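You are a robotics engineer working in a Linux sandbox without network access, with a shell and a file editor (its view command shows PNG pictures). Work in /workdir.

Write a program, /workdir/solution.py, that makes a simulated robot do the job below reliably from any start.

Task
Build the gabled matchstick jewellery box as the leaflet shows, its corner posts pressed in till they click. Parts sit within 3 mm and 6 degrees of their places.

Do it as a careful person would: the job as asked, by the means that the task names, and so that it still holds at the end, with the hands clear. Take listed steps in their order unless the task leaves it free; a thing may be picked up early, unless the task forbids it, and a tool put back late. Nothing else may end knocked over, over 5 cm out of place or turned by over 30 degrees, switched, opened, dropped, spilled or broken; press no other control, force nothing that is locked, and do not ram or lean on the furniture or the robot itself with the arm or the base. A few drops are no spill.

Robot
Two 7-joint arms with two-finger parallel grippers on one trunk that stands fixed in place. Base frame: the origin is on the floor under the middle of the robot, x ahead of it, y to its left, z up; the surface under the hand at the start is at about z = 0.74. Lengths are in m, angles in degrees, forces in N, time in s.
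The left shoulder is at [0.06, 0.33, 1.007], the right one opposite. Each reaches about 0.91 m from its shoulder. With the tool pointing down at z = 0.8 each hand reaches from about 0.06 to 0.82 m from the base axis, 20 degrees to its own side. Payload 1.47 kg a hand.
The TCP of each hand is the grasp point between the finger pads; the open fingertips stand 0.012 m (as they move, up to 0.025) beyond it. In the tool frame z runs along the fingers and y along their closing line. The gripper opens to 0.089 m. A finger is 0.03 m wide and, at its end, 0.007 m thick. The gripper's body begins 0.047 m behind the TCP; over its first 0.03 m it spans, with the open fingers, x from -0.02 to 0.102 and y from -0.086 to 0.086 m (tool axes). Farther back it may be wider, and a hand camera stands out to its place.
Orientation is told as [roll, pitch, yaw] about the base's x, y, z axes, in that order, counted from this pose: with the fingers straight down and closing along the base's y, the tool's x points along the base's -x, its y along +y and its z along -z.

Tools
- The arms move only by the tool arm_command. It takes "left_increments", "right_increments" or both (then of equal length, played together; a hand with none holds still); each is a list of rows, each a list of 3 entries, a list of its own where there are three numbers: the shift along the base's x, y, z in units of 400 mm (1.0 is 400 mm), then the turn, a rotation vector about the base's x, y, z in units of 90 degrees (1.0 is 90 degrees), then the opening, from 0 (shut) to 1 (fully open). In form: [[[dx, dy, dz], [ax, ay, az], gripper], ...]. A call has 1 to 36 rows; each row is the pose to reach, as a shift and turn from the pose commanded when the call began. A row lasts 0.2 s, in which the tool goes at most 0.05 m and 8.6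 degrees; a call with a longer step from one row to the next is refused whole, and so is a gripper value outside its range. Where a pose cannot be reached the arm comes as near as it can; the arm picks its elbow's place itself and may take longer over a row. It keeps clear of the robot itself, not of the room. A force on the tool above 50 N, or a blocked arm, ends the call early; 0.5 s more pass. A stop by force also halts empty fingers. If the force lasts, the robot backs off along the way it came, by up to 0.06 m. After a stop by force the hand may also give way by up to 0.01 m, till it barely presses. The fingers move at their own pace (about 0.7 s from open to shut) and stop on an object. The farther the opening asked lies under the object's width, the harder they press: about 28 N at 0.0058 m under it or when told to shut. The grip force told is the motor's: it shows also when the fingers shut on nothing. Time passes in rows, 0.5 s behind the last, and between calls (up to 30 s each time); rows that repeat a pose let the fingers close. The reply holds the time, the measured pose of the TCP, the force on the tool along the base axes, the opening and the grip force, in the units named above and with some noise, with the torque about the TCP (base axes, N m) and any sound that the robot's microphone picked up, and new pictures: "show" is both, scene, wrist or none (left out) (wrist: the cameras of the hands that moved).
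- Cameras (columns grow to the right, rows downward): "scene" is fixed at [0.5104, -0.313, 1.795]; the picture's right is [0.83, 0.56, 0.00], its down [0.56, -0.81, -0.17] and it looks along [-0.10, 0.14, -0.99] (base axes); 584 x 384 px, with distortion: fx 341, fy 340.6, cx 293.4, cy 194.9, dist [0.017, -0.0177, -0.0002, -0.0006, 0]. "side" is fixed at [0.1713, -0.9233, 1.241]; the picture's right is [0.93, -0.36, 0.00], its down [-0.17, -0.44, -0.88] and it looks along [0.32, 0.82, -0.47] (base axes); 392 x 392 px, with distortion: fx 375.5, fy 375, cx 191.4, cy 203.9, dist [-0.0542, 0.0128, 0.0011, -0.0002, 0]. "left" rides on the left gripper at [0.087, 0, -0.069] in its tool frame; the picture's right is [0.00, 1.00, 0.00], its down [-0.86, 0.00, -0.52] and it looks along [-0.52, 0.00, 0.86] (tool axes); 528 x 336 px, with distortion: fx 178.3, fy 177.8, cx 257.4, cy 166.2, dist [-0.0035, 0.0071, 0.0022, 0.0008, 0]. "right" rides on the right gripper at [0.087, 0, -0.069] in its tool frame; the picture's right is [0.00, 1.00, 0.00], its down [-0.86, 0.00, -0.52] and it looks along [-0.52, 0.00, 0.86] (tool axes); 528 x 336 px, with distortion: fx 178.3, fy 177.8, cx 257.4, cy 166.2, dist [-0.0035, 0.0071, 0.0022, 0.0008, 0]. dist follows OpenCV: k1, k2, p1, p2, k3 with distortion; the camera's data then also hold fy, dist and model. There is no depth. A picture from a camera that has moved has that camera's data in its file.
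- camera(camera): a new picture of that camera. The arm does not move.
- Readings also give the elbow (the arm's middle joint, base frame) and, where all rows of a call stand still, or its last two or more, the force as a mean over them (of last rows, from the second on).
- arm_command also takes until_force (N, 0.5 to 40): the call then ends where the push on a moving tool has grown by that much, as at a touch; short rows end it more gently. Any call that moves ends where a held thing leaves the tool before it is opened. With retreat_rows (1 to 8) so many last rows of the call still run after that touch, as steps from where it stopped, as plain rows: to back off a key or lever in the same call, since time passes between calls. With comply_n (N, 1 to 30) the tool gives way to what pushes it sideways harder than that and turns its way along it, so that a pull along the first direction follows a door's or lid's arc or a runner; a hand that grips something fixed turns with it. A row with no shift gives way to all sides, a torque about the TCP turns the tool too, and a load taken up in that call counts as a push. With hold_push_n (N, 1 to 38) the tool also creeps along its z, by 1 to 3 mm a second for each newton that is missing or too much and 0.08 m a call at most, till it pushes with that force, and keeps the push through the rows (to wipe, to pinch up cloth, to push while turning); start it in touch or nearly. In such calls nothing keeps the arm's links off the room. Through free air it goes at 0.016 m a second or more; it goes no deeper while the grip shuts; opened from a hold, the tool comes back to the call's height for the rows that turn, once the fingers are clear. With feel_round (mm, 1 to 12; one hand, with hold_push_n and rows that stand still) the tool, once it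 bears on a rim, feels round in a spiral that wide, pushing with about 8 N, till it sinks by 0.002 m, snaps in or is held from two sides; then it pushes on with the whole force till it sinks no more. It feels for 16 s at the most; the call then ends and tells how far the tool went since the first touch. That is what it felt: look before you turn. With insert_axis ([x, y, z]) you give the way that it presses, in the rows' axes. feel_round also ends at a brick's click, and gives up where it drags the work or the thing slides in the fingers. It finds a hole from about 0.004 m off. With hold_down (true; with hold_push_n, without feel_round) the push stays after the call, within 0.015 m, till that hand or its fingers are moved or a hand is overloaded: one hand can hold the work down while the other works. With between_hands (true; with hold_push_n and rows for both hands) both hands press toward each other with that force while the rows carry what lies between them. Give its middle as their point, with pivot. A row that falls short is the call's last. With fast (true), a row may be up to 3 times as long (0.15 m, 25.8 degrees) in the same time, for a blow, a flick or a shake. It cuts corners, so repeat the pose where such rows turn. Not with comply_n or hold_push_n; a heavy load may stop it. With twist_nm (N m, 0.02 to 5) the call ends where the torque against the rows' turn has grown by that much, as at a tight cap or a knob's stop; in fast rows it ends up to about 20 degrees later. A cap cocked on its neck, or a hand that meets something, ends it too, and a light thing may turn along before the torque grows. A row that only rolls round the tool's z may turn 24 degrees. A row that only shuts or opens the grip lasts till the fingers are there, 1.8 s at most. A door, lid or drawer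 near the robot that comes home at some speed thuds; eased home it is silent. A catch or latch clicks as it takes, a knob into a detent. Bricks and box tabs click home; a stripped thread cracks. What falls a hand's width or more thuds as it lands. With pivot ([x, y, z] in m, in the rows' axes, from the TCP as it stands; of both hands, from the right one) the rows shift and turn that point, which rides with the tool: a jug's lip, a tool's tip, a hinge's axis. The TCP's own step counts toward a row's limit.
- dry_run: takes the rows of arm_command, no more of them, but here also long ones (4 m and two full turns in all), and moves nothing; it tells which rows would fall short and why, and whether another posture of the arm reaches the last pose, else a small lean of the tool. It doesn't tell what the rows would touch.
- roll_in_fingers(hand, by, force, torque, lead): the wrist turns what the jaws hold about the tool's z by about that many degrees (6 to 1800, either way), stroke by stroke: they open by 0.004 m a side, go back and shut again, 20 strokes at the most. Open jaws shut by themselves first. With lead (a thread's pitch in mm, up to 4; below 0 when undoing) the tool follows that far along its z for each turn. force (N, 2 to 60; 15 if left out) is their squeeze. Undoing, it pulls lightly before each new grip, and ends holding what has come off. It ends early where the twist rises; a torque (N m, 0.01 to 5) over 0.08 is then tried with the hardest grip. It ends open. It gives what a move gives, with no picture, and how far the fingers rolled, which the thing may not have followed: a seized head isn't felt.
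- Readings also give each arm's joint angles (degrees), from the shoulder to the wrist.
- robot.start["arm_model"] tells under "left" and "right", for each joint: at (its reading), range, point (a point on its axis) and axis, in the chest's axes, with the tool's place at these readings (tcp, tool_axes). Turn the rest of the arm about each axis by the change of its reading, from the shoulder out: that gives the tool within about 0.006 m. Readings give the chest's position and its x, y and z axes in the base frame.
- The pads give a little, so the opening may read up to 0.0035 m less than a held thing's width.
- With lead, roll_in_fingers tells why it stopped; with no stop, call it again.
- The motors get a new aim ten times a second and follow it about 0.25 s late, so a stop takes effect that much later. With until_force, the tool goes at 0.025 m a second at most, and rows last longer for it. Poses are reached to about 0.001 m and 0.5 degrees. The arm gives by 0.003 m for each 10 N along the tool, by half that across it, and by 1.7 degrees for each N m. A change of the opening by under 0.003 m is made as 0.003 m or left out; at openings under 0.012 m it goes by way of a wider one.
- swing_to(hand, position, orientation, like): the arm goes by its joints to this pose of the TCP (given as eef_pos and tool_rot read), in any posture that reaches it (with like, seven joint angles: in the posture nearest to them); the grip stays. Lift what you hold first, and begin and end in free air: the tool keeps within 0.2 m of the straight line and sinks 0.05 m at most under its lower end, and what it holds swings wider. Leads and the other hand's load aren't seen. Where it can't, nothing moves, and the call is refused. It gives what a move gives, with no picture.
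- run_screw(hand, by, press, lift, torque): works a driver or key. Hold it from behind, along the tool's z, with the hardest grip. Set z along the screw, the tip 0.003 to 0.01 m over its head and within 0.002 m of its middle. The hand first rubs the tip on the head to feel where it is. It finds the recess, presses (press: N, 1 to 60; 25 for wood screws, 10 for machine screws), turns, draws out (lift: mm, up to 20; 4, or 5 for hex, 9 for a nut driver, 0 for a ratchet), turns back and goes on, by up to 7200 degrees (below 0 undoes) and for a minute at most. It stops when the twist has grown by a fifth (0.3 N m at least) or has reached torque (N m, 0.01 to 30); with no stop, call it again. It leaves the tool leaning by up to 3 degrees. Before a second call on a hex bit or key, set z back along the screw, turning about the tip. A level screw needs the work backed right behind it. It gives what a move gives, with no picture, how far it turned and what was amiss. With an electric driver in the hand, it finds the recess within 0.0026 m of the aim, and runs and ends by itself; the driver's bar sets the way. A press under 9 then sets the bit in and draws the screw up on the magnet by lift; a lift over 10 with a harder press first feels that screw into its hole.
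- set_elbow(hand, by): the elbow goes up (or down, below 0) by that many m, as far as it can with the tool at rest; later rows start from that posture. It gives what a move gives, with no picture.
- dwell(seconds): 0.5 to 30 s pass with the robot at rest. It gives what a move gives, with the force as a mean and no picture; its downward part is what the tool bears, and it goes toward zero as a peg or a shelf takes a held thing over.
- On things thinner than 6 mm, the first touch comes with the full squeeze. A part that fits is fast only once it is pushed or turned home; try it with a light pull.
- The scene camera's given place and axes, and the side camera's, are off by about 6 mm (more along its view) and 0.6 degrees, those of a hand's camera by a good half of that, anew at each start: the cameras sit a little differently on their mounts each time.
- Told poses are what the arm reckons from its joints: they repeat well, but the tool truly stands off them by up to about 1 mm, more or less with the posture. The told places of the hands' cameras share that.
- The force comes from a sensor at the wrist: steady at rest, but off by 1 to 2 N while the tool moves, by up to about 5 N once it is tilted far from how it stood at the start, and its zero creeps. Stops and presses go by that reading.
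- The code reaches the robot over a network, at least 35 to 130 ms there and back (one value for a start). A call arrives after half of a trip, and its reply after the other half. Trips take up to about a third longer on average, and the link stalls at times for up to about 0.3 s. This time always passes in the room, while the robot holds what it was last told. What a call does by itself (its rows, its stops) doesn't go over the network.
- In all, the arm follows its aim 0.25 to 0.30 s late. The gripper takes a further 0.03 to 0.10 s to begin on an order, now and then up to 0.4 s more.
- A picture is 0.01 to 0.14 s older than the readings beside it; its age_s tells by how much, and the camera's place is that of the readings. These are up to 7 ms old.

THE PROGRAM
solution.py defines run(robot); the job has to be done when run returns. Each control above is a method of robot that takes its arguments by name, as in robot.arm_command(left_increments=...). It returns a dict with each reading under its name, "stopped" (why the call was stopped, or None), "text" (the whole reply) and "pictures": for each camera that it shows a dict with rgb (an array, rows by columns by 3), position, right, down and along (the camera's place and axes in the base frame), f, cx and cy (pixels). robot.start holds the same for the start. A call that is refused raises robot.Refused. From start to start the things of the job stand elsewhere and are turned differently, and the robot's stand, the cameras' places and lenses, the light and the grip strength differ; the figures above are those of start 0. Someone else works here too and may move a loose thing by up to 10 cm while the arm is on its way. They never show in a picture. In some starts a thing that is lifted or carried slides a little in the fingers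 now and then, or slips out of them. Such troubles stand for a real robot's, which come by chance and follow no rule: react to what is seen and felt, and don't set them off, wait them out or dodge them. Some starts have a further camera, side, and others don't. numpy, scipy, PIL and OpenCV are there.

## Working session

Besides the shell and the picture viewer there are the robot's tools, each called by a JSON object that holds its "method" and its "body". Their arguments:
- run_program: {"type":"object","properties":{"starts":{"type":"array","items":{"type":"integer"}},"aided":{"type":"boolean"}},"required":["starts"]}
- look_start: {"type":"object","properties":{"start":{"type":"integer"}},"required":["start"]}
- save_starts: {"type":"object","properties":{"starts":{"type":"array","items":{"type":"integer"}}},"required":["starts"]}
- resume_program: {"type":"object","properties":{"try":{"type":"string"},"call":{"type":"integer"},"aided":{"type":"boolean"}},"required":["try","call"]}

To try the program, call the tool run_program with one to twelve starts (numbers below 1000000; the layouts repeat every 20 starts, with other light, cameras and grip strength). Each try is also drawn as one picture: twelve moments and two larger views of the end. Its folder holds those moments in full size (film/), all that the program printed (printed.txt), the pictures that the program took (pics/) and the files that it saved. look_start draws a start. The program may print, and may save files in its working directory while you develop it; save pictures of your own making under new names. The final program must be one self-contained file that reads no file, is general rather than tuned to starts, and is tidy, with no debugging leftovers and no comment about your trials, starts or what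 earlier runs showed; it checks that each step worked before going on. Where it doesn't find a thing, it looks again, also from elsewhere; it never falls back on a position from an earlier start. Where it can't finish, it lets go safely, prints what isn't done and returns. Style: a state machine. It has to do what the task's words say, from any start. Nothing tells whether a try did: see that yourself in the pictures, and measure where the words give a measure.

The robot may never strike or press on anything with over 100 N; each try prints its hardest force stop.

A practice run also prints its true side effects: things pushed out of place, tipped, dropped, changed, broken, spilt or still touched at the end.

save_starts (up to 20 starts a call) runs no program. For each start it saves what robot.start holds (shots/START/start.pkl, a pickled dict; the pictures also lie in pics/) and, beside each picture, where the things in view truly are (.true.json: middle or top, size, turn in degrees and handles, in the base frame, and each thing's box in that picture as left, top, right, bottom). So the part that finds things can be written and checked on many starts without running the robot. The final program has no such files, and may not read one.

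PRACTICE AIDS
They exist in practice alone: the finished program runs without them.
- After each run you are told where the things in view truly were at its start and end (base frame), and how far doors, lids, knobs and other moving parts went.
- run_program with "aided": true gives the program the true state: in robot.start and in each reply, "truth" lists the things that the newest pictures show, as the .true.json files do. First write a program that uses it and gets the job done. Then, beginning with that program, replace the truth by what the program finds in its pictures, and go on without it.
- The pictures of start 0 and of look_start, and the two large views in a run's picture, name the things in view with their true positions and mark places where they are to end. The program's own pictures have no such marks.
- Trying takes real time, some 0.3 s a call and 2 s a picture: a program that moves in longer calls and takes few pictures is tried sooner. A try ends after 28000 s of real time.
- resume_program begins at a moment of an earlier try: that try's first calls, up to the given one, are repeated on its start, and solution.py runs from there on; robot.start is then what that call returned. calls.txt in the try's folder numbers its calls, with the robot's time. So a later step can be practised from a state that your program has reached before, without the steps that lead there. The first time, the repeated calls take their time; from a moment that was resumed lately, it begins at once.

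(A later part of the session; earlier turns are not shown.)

```bash
cd /workdir; ls; wc -l src/*.py; cat build.sh clean.sh; ls runs | tail -20
```

```text
__pycache__
build.sh
clean.sh
dev
pics
rs.sh
runs
shots
solution.py
src
start0
v
    12 src/00_head.py
   153 src/10_geometry.py
    59 src/15_shape.py
   186 src/20_parts.py
   244 src/30_vision.py
   365 src/35_finding.py
   114 src/37_outlines.py
   323 src/40_arm.py
   102 src/45_space.py
   250 src/47_grasp.py
   134 src/48_shove.py
   417 src/50_world.py
   528 src/60_builder.py
  2887 total
#!/bin/bash
# usage: build.sh [extra dev files]
cd /workdir; cat src/*.py "$@" > solution.py; python -m py_compile solution.py && wc -l solution.py
#!/bin/bash
# builds the final program
cd /workdir; cat src/*.py | grep -v '^ *TRACE(' > solution.py; python -m py_compile solution.py && wc -l solution.py; grep -c TRACE solution.py
028_start105
028_start106
028_start107
028_start113
029_start108
029_start109
029_start110
029_start111
029_start112
029_start114
029_start115
029_start116
030_start60
030_start63
030_start65
030_start67
030_start69
030_start71
030_start77
030_start78
```

```bash
cd /workdir; cat src/60_builder.py
```

```text
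# --------------------------------------------------------------------------
# The state machine.
# --------------------------------------------------------------------------

SEARCH = 0.75 * np.array([(0, 0), (0, 0), (1, 0), (-1, 0), (0, 1), (0, -1), (0, 0), (1, 1), (-1, -1), (1, -1), (-1, 1),
                          (2, 0), (-2, 0), (0, 2), (0, -2)])
CHAMFERED = (POST, DISH, CUSHION)
RACK_DEPTH = 12
MOST_HITCHES, MOST_SEARCHES, MOST_LOOKS = 40, 12, 40


class Job:
    """One part on its way to a seat or, with no seat, to a place where it is put down."""

    def __init__(self, part, plans, seat, carrier):
        self.part, self.plans = part, plans
        self.cost = sum(plan.cost for plan in plans)
        self.watchers, self.clicks, self.source = [], 0, None
        self.head_for(seat, carrier, plans[-1].put, part.kind.stroke if seat else RACK_DEPTH)

    def head_for(self, seat, carrier, frame, stroke):
        self.seat, self.carrier, self.place, self.stroke = seat, carrier, inverse(carrier.pose) @ frame, stroke
        self.attempts = self.hitches = 0
        self.felt = np.zeros(2)

    @property
    def plan(self):
        return self.plans[0]

    @property
    def hand(self):
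        return self.plan.hand

    @property
    def goal(self):
        return self.carrier.pose @ self.place

    @property
    def offset(self):
        """How far the held part is from its place."""
        return carry(self.hand.seen @ self.hand.in_hand, self.part.kind.middle) - carry(self.goal, self.part.kind.middle)

    @property
    def height(self):
        return self.offset[2]

    def feel(self):
        """Notes to which side the rim that the part bears on pushes it."""
        push = self.hand.force[:2]
        opening = np.clip(self.offset[:2] + np.clip(0.7 * push, -0.8, 0.8), -1.3, 1.3)
        self.felt += (opening - self.felt) * push ** 2 / (push ** 2 + 1)


class Builder:
    """Each state is a method that returns the next one."""

    def __init__(self, robot):
        self.world = World(robot)
        self.steps = [list(step) for step in LEAFLET]
        self.job = self.spot = self.stuck = None
        self.banned, self.hints, self.shoved = set(), [], []
        self.hitches = self.surveys = self.searches = self.looks = self.misses = 0
        self.board_lost = self.checked = self.suspect = False

    def run(self):
        state = self.survey
        while state:
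            try:
                state = state()
            except Exception as hitch:
                print(f"Hitch: {hitch}.")
                self.hitches += 1
                self.board_lost |= isinstance(hitch, Lost)
                state = self.recover if self.hitches < MOST_HITCHES else self.give_up

    def survey(self):
        """Looks over the whole board, from other places each time."""
        world = self.world
        self.surveys += 1
        world.find_board()
        views = world.tour((-30, 0, 30)[self.surveys % 3])
        self.board_lost = False
        world.take_stock(views, world.board.pose[:3, 3], np.array([225, 530]), range(min(self.surveys, 3)), self.likely())
        return self.take_count

    def inspect(self):
        """Looks closely round a spot for the parts that are missing, and whether those on the lid have moved."""
        world = self.world
        self.looks += 1
        if self.looks > MOST_LOOKS:
            return self.give_up
        views = world.close_ups(self.spot, (-25, 0, 25)[self.looks % 3])
        for _ in range(2 if views else 0):
            world.take_stock(views, self.spot, np.array([135, 135]), (1, 2), self.likely())
            if not self.unseat(views):
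                break
        return self.take_count

    def take_count(self):
        """Goes on with the work if all parts are accounted for, or have been looked for well."""
        self.searches *= bool(self.world.missing())
        return self.search if self.world.missing() and self.searches < 4 else self.choose

    def search(self):
        """Looks for missing parts in turn over the whole board, and closely where wood may lie on wood."""
        world = self.world
        places = [None] + [part for part in world.built + world.loose if part.kind in (BASE, LID)] + self.hints[-1:]
        place = places[self.searches % len(places)]
        self.searches += 1
        if self.searches > MOST_SEARCHES:
            return self.give_up
        self.spot = place and place.middle
        return self.inspect if place else self.survey

    def likely(self):
        """Where missing parts are looked for first: where they last were, and in the seats that are next."""
        seats = self.next_seats() if self.world.built else []
        return self.hints + [Part(seat.kind, self.frame_of(seat)) for seat in seats]

    def next_seats(self):
        return next((step for step in self.steps if step), [])

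    def unseat(self, views):
        """Takes the first step whose part on the lid has left its seat as undone, and all later ones."""
        world = self.world
        for part in world.built[1:]:
            if part.seat.carrier is BASE or np.linalg.norm((part.middle - self.spot)[:2]) > 135:
                continue
            before = part.pose
            share, count = world.refit(part, views, [before])
            if count > 15 and (share < 0.35 or not self.sits(part, part.seat, 3)):
                print(f"The {part.kind.name} has left its place.")
                undone = [other for other in world.built[1:] if other is part or other.seat.step > part.seat.step]
                for other in undone:
                    world.built.remove(other)
                    self.steps[other.seat.step].append(other.seat)
                self.hints = self.hints + undone
                return True
            part.pose = before
        return False

    def sits(self, part, seat, tolerance):
        distance, angle = astray(part, self.frame_of(seat))
        return distance < tolerance and angle < 2 * tolerance

    def accept(self, part, seat):
        """Counts a part as built in."""
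        if seat.carrier is BASE and part.kind is not LID:
            part.pose = self.frame_of(seat)
        else:
            part.pose = min(part.pose @ part.kind.likes, key=lambda frame: gap(frame, self.frame_of(seat))[1])
        part.seat = seat
        self.world.loose.remove(part)
        self.world.built.append(part)
        self.steps[seat.step].remove(seat)
        self.banned.clear()
        self.job, self.hints = None, []
        return self.choose

    def choose(self):
        """Picks the next part, its seat, the hand and the grip."""
        world, seats = self.world, self.next_seats()
        if not seats or self.suspect:
            return self.finish if self.checked and not self.suspect else self.check
        parts = [part for part in world.loose if any(part.kind is seat.kind for seat in seats)]
        if not parts or not world.built:
            return self.search
        for part, seat in itertools.product(parts, seats):
            if part.vague:
                return self.doubt(part)
            if part.kind is seat.kind and part.kind is not POST and self.sits(part, seat, 2.8):
                return self.accept(part, seat)
        seats = sorted(seats, key=lambda seat: (seat.kind is CUSHION, -self.frame_of(seat)[0, 3]))
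        strays = [part for part in parts if not part.flat or gap(part.pose, world.built[0].pose)[0] < 130]
        strays.sort(key=lambda part: -part.middle[2])
        offers = [[(part, seat) for seat in seats if seat.kind is part.kind] for part in strays]
        offers += [[(part, seat) for part in parts if part.kind is seat.kind and part not in strays] for seat in seats]
        for pairs in filter(None, offers) if self.misses < 3 else ():
            self.job = self.job_for(pairs, direct) or self.detour(pairs)
            if self.job:
                self.job.part.pose = self.job.plan.pick
                self.checked = False
                return self.approach
        if self.misses < 3:
            self.banned.clear()
        self.misses = 0
        beside = [other for other in world.loose if not other.flat
                  and any(np.linalg.norm(other.middle - part.middle) < 110 for part in parts)]
        self.stuck = [part for part in dict.fromkeys((strays or parts) + beside) if not world.rack_of(part)]
        return self.drag if self.stuck else self.doubt(parts[0])

    def doubt(self, part):
        """Forgets where a part lies, so that it is looked for anew."""
        self.world.loose.remove(part)
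        self.spot, self.job = part.middle, None
        self.hints = self.hints[-2:] + [part]
        return self.inspect

    def tried_with(self, part):
        """The directions in which it was tried to move a part from where it now lies."""
        return [way for middle, way in self.shoved if np.linalg.norm(middle - part.middle) < 15]

    def drag(self):
        """Slides a part that cannot be gripped where it lies to where there is more room round it."""
        world = self.world
        for part in [part for part in self.stuck if len(self.tried_with(part)) % 3 < 2]:
            ways = drags(world.hands, part, world.relief(part, ()), world.board, self.tried_with(part))
            for hand, tools, joints, opening in ways[:6]:
                world.make_way(hand)
                hand.set_opening(opening)
                if world.hover(hand, raised(tools[0], 25), joints):
                    way = unit(tools[:7][-1, :3, 3] - tools[0, :3, 3])
                    TRACE("drags", hand.name, part.kind.name, part.middle, tools[-1, :3, 3] - tools[0, :3, 3], turn_of(tools[-1, :3, :3] @ tools[0, :3, :3].T), tools[0, :3, 2], opening)
                    self.shoved.append((part.middle, way))
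                    world.drag(hand, part, tools)
                    return self.doubt(part)
        return self.shove

    def shove(self):
        """Pushes such a part from the side."""
        world = self.world
        for part in self.stuck:
            ways = shoves(world.hands, part, world.relief(part, ()), world.board, self.tried_with(part))
            for hand, start, end, joints, shift in itertools.islice(ways, 8):
                world.make_way(hand)
                hand.set_opening(0)
                if world.hover(hand, raised(start, 25), joints):
                    TRACE("shove", hand.name, part.kind.name, part.middle, shift, start[:3, 2])
                    self.shoved.append((part.middle, unit(shift)))
                    world.push(hand, part, start, end)
                    return self.doubt(part)
        self.shoved.clear()
        return self.doubt(self.stuck[0])

    def carrier_of(self, seat):
        return next(part for part in self.world.built if part.kind is seat.carrier)

    def frame_of(self, seat):
        return self.carrier_of(seat).pose @ seat.place

    def berths(self, part, seat, spaces):
        relief = self.world.relief(part, spaces)
        return (Berth(part.kind, part.pose, relief, 35, not part.level),
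                Berth(part.kind, self.frame_of(seat), relief, part.kind.stroke + 20))

    def job_for(self, pairs, planner):
        """The cheapest job that brings one of these parts to its seat, well away from the leaflet if it can."""
        for spaces in ((LEAFLET_SPACE,), ()):
            options = [(part, planner(self.world.hands, *self.berths(part, seat, spaces), self.banned), seat)
                       for part, seat in pairs]
            jobs = [Job(part, plans, seat, self.carrier_of(seat)) for part, plans, seat in options if plans]
            if jobs:
                return min(jobs, key=lambda job: job.cost)
        return None

    def detour(self, pairs):
        """A job for a part that lies awkwardly: to be put down on the way, to change hands, or both."""
        jobs = [self.stopover(*pairs[0], direct)]
        if jobs[0] is None or jobs[0].cost > 11:
            jobs.append(self.job_for(pairs[:1], relay))
        return min(filter(None, jobs), key=lambda job: job.cost, default=None) or self.stopover(*pairs[0], relay)

    def stopover(self, part, seat, planner):
        world = self.world
        source, target = self.berths(part, seat, ())
        if not source.rate(world.hands, shortlist([source], 95, 12), 95):
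            return None
        for frame in [*world.empty_racks(part), *free_places(part.kind, world.relief(part, (LEAFLET_SPACE, OFF_TABLE)))]:
            stop = Berth(part.kind, frame, source.around, 35)
            plans = direct(world.hands, source, stop, self.banned)
            if plans and planner(world.hands, stop, target, ()):
                return Job(part, plans, None, world.board)
        return None

    def approach(self):
        """Brings the open fingers over the part and checks that it is still there."""
        world, part, plan, hand = self.world, self.job.part, self.job.plan, self.job.hand
        world.make_way(hand)
        hand.set_opening(plan.pick_opening)
        if not world.hover(hand, standing_off(part, part.pose @ plan.grip), plan.pick_joints):
            self.banned.add(plan.key)
            return self.choose
        views = world.look([hand])[0]
        before, racks = part.pose, world.rack_of(part)
        spread = FLAT / 6 if racks else FLAT / 2 if part.flat else FREE / (4, 4, 20, 4, 4, 4)
        share = confirm(views, [part] + racks, world.scene, spread, (5, 3, 2))
        colours = gain(views, part, world.scene)
        TRACE("pick", views, part, share, before, colours)
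        if share + 0.5 * colours > 0.65 and astray(part, before)[0] < 5:
            return self.grasp
        part.pose = before
        return self.grasp if self.looks > (1 if share > 0.27 else 4) and colours > -0.1 else self.doubt(part)

    def grasp(self):
        """Goes down round the part, closes and lifts it."""
        world, job, part, plan, hand = self.world, self.job, self.job.part, self.job.plan, self.job.hand
        tool = inverse(hand.shift) @ part.pose @ plan.grip
        above = standing_off(part, tool)
        self.banned.add(plan.key)
        self.misses += 1
        if not hand.glide(raised(above, max(hand.aim[2, 3] - above[2, 3] - 3, 0)), above, tool, stride=4.5, rest=1,
                          until_force=7):
            raise Hitch(f"the fingers met something beside the {part.kind.name}")
        hand.hold(part, plan, part.flat and plan.width < BROAD)
        self.banned.remove(plan.key)
        self.misses = 0
        world.loose.remove(part)
        for other in world.loose:
            other.vague |= not other.flat and part.kind.holds(carry(inverse(part.pose) @ other.pose, other.kind.skin), 6).any()
        job.source, job.clicks = Part(part.kind, part.pose), hand.clicks
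        hand.glide(pose(upward(part.kind, part.pose) * 16) @ hand.aim, stride=4, until_force=20)
        return self.hand_over if len(job.plans) > 1 else self.carry

    def hand_over(self):
        """Holds the part out for the other hand, which takes it on."""
        world, job, (first, second) = self.world, self.job, self.job.plans
        giver, taker, part = first.hand, second.hand, job.part
        if not world.travel(giver, first.put @ first.grip, first.put_joints, world.relief()):
            raise Hitch(f"there is no way to hold the {part.kind.name} out")
        giver.shift = taker.shift = np.eye(4)
        part.pose = giver.tool @ giver.in_hand @ inverse(first.put) @ second.pick
        tool = part.pose @ second.grip
        ready = tool @ placed(z=-RELAY_BACK)
        taker.set_opening(second.pick_opening)
        if not world.travel(taker, ready, taker.chain.solve(ready, second.pick_joints)[0][0], world.relief()):
            raise Hitch(f"the other hand cannot get to the {part.kind.name}")
        giver.settle()
        taker.glide(tool @ placed(z=-45), stride=20)
        try:
            if not taker.glide(tool, stride=4.5, rest=1, until_force=5):
                raise Hitch(f"the other hand met the {part.kind.name}")
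            taker.hold(part, second, False)
        except Hitch:
            taker.glide(ready, stride=15)
            raise
        job.plans = [second]
        job.clicks = taker.clicks
        giver.let_go(first.put_opening)
        giver.glide(giver.aim @ placed(z=-RELAY_BACK), stride=15)
        return self.carry

    def carry(self):
        """Takes the part to above its place and brings the other camera there."""
        world, job, hand = self.world, self.job, self.job.hand
        over = raised(job.goal, job.stroke + 10) @ inverse(hand.in_hand)
        if gap(world.cleared(hand, over), hand.tool)[0] > 25:
            world.make_way(hand)
            if not world.hover(hand, over, job.plan.put_joints):
                world.back_off(hand)
                if not world.hover(hand, over, job.plan.put_joints):
                    raise Hitch(f"there is no way over for the {job.part.kind.name}")
        job.watchers = [hand] + [world.other(hand)] * world.watch(hand, job.goal, job.attempts > 0)
        return self.align

    def align(self):
        """Brings the part just over the mouth of its place, a little to one side if it did not go in before."""
        world, job, hand, kind = self.world, self.job, self.job.hand, self.job.part.kind
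        for look in range(4):
            world.measure_load(hand, job.watchers, job.carrier, look == 0 and job.attempts % 5 == 1)
            offset = turn(EZ * np.degrees(np.arctan2(*job.carrier.pose[1::-1, 0]))) @ np.r_[SEARCH[job.attempts], 0]
            mouth = pose(offset + np.r_[job.felt, 0]) @ raised(job.goal, job.stroke + 2.5)
            miss = np.abs(job.part.corners - carry(mouth, kind.corners)).max(0)
            if miss[:2].max() > 0.35 or miss[2] > 1.5:
                tool = hand.tool_for(mouth)
                if hand.aim[2, 3] > tool[2, 3] + 6:
                    hand.glide(raised(tool, hand.aim[2, 3] - tool[2, 3]))
                    if not hand.glide(raised(tool, 6), stride=4.5, until_force=6):
                        raise Hitch(f"the {kind.name} met something over its place")
                hand.poise(tool)
            if miss.max() < 2.5:
                break
        return self.insert

    def sink(self):
        """Lowers the part, feeling its way at the mouth and near the bottom; True if it rests in its place."""
        job, hand = self.job, self.job.hand
        steps = itertools.chain((4, 2, 3), itertools.repeat(3))
        while True:
            before = job.height
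            if before < (-6 if job.seat else -40):
                job.hitches, self.suspect = 3, True
                raise Hitch(f"there is nothing under the {job.part.kind.name}")
            if 12 < before < job.stroke - 5:
                free = hand.lower(before - 4, 4, until_force=8, comply_n=3, rest=1)
            else:
                free = hand.lower(2 if hand.force[2] > 0.8 else next(steps), 1, rest=1, until_force=8)
            TRACE("insert", hand, job.height)
            if not free or hand.touching or job.height > before - 0.2:
                break
        return job.height < min(max(job.stroke / 2, 2), 15) + 12 * (job.seat is None and job.attempts > 4)

    def insert(self):
        """Lowers the part into its place; if it sticks, eases it in or lifts it for another attempt."""
        job, hand = self.job, self.job.hand
        hand.tare()
        home = self.sink()
        if job.part.kind in CHAMFERED or job.height < job.stroke - 8:
            for options in (dict(comply_n=3), dict(feel_round=2.5))[:1 + (job.part.kind in CHAMFERED)]:
                if not home:
                    before = job.height
                    hand.bear_down(10, 8, **options)
                    hand.ease()
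                    TRACE("insert", hand, job.height)
                    home = job.height < before - 2.5 and self.sink()
        if home:
            return self.release
        job.feel()
        hand.withdraw(job.stroke + 4 - job.height + max(hand.force[2], 0) / 2)
        job.attempts += 1
        if job.attempts == len(SEARCH):
            job.hitches, self.suspect = 3, True
            raise Hitch(f"the {job.part.kind.name} did not go in")
        return self.carry if job.attempts % 6 == 0 else self.align

    def release(self):
        """Lets go and lifts the hand clear."""
        world, job, hand = self.world, self.job, self.job.hand
        hand.ease()
        world.loose.append(job.part)
        hand.let_go(job.plan.put_opening)
        world.lift_clear(hand)
        if job.seat is None:
            return self.doubt(job.part)
        return self.press if job.part.kind is POST and hand.clicks == job.clicks else self.verify

    def press(self):
        """Presses on the top of the post with the shut fingertips till it clicks."""
        job, hand = self.job, self.job.hand
        tips = gripper(0).tips @ hand.seen[:3, :3].T
        lowest = tips[tips[:, 2] < tips[:, 2].min() + 2.5].mean(0)
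        tool = inverse(hand.shift) @ pose(carry(job.goal, EZ * POST.high[2]) - lowest, hand.seen[:3, :3])
        hand.glide(raised(tool, max(hand.aim[2, 3] - tool[2, 3], 15)), opening=0, rest=2)
        hand.tare()
        if not hand.glide(raised(tool, 5), stride=3, rest=1, until_force=5):
            raise Hitch("the post is not in its socket")
        for _ in range(16):
            hand.lower(6 if hand.force[2] < 25 else 3, 1.5, comply_n=3)
            TRACE("press", hand.force, hand.tool[2, 3] - tool[2, 3])
            if hand.clicks > job.clicks or hand.force[2] > 40 or hand.tool[2, 3] < tool[2, 3] - 4:
                break
        self.world.lift_clear(hand)
        if hand.clicks == job.clicks:
            raise Hitch("the post did not click")
        return self.verify

    def verify(self):
        """Checks that the part sits in its seat."""
        world, job, part = self.world, self.job, self.job.part
        views = world.look(job.watchers)[0]
        share, _ = world.refit(part, views, [job.goal, part.pose, raised(job.goal, 4), raised(job.goal, job.stroke)])
        TRACE("verify", views, part, share, job.goal, 0)
        if part.kind is not POST and (share < 0.3 or not self.sits(part, job.seat, 2.4)):
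            raise Hitch(f"the {part.kind.name} does not sit in its place")
        self.looks = 0
        return self.accept(part, job.seat)

    def check(self):
        """Looks over the box: when it is finished, and when a part would not go in."""
        self.checked, self.suspect = not self.suspect, False
        self.spot = max((part.middle for part in self.world.built), key=lambda middle: middle[2]) * EZ
        self.spot += self.world.built[0].middle * (1, 1, 0)
        return self.inspect

    def recover(self):
        """After a hitch: goes on with a part that is still held, or puts it back; else looks for it."""
        world, job = self.world, self.job
        for hand in world.hands:
            hand.settle()
            hand.tare()
        if job is None:
            return self.survey
        hand, part = job.hand, job.part
        if hand.holding:
            job.hitches += 1
            if job.hitches > 2 and job.seat is None:
                return self.abandon
            world.lift_clear(hand)
            return self.lay_aside if job.hitches > 2 or len(job.plans) > 1 else self.carry
        if hand.load:
            hand.let_go(job.plan.pick_opening)
            world.loose.append(part)
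        world.lift_clear(hand)
        if self.board_lost:
            return self.survey
        return self.doubt(part) if part in world.loose else self.choose

    def lay_aside(self):
        """Sends the held part to an empty rack, a free place or where it came from, to be gripped anew there."""
        world, job, plan = self.world, self.job, self.job.plan
        self.banned.add(plan.key)
        relief = world.relief(spaces=())
        frames = [*world.empty_racks(job.part), *free_places(job.part.kind, world.relief(spaces=(LEAFLET_SPACE, OFF_TABLE)))]
        for frame in [job.source.pose] * job.source.flat + frames + [job.source.pose]:
            for way in Berth(job.part.kind, frame, relief, 35).rate([plan.hand], np.array([plan.index]), 95).values():
                job.plans, (plan.put, plan.put_joints, plan.put_opening) = [plan], way[1:]
                job.head_for(None, world.board, plan.put, RACK_DEPTH)
                return self.carry
        return self.abandon

    def abandon(self):
        """Sets a held part down on whatever lies beneath it."""
        world, hand, part = self.world, self.job.hand, self.job.part
        hand.lower(hand.tool[2, 3] - TABLE_HEIGHT, 4.5, until_force=4)
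        world.loose.append(part)
        hand.let_go(self.job.plan.pick_opening)
        world.lift_clear(hand)
        return self.doubt(part)

    def give_up(self):
        """Lets go safely and tells what is not done."""
        try:
            if self.job and self.job.hand.holding:
                self.abandon()
            self.finish()
        except Exception as hitch:
            print(f"Hitch: {hitch}.")
        print("Not done:", ", ".join(seat.kind.name for step in self.steps for seat in step) or "the last check")

    def finish(self):
        """Takes the hands clear."""
        for hand in self.world.hands:
            self.world.make_way(hand)


def run(robot):
    Builder(robot).run()
```

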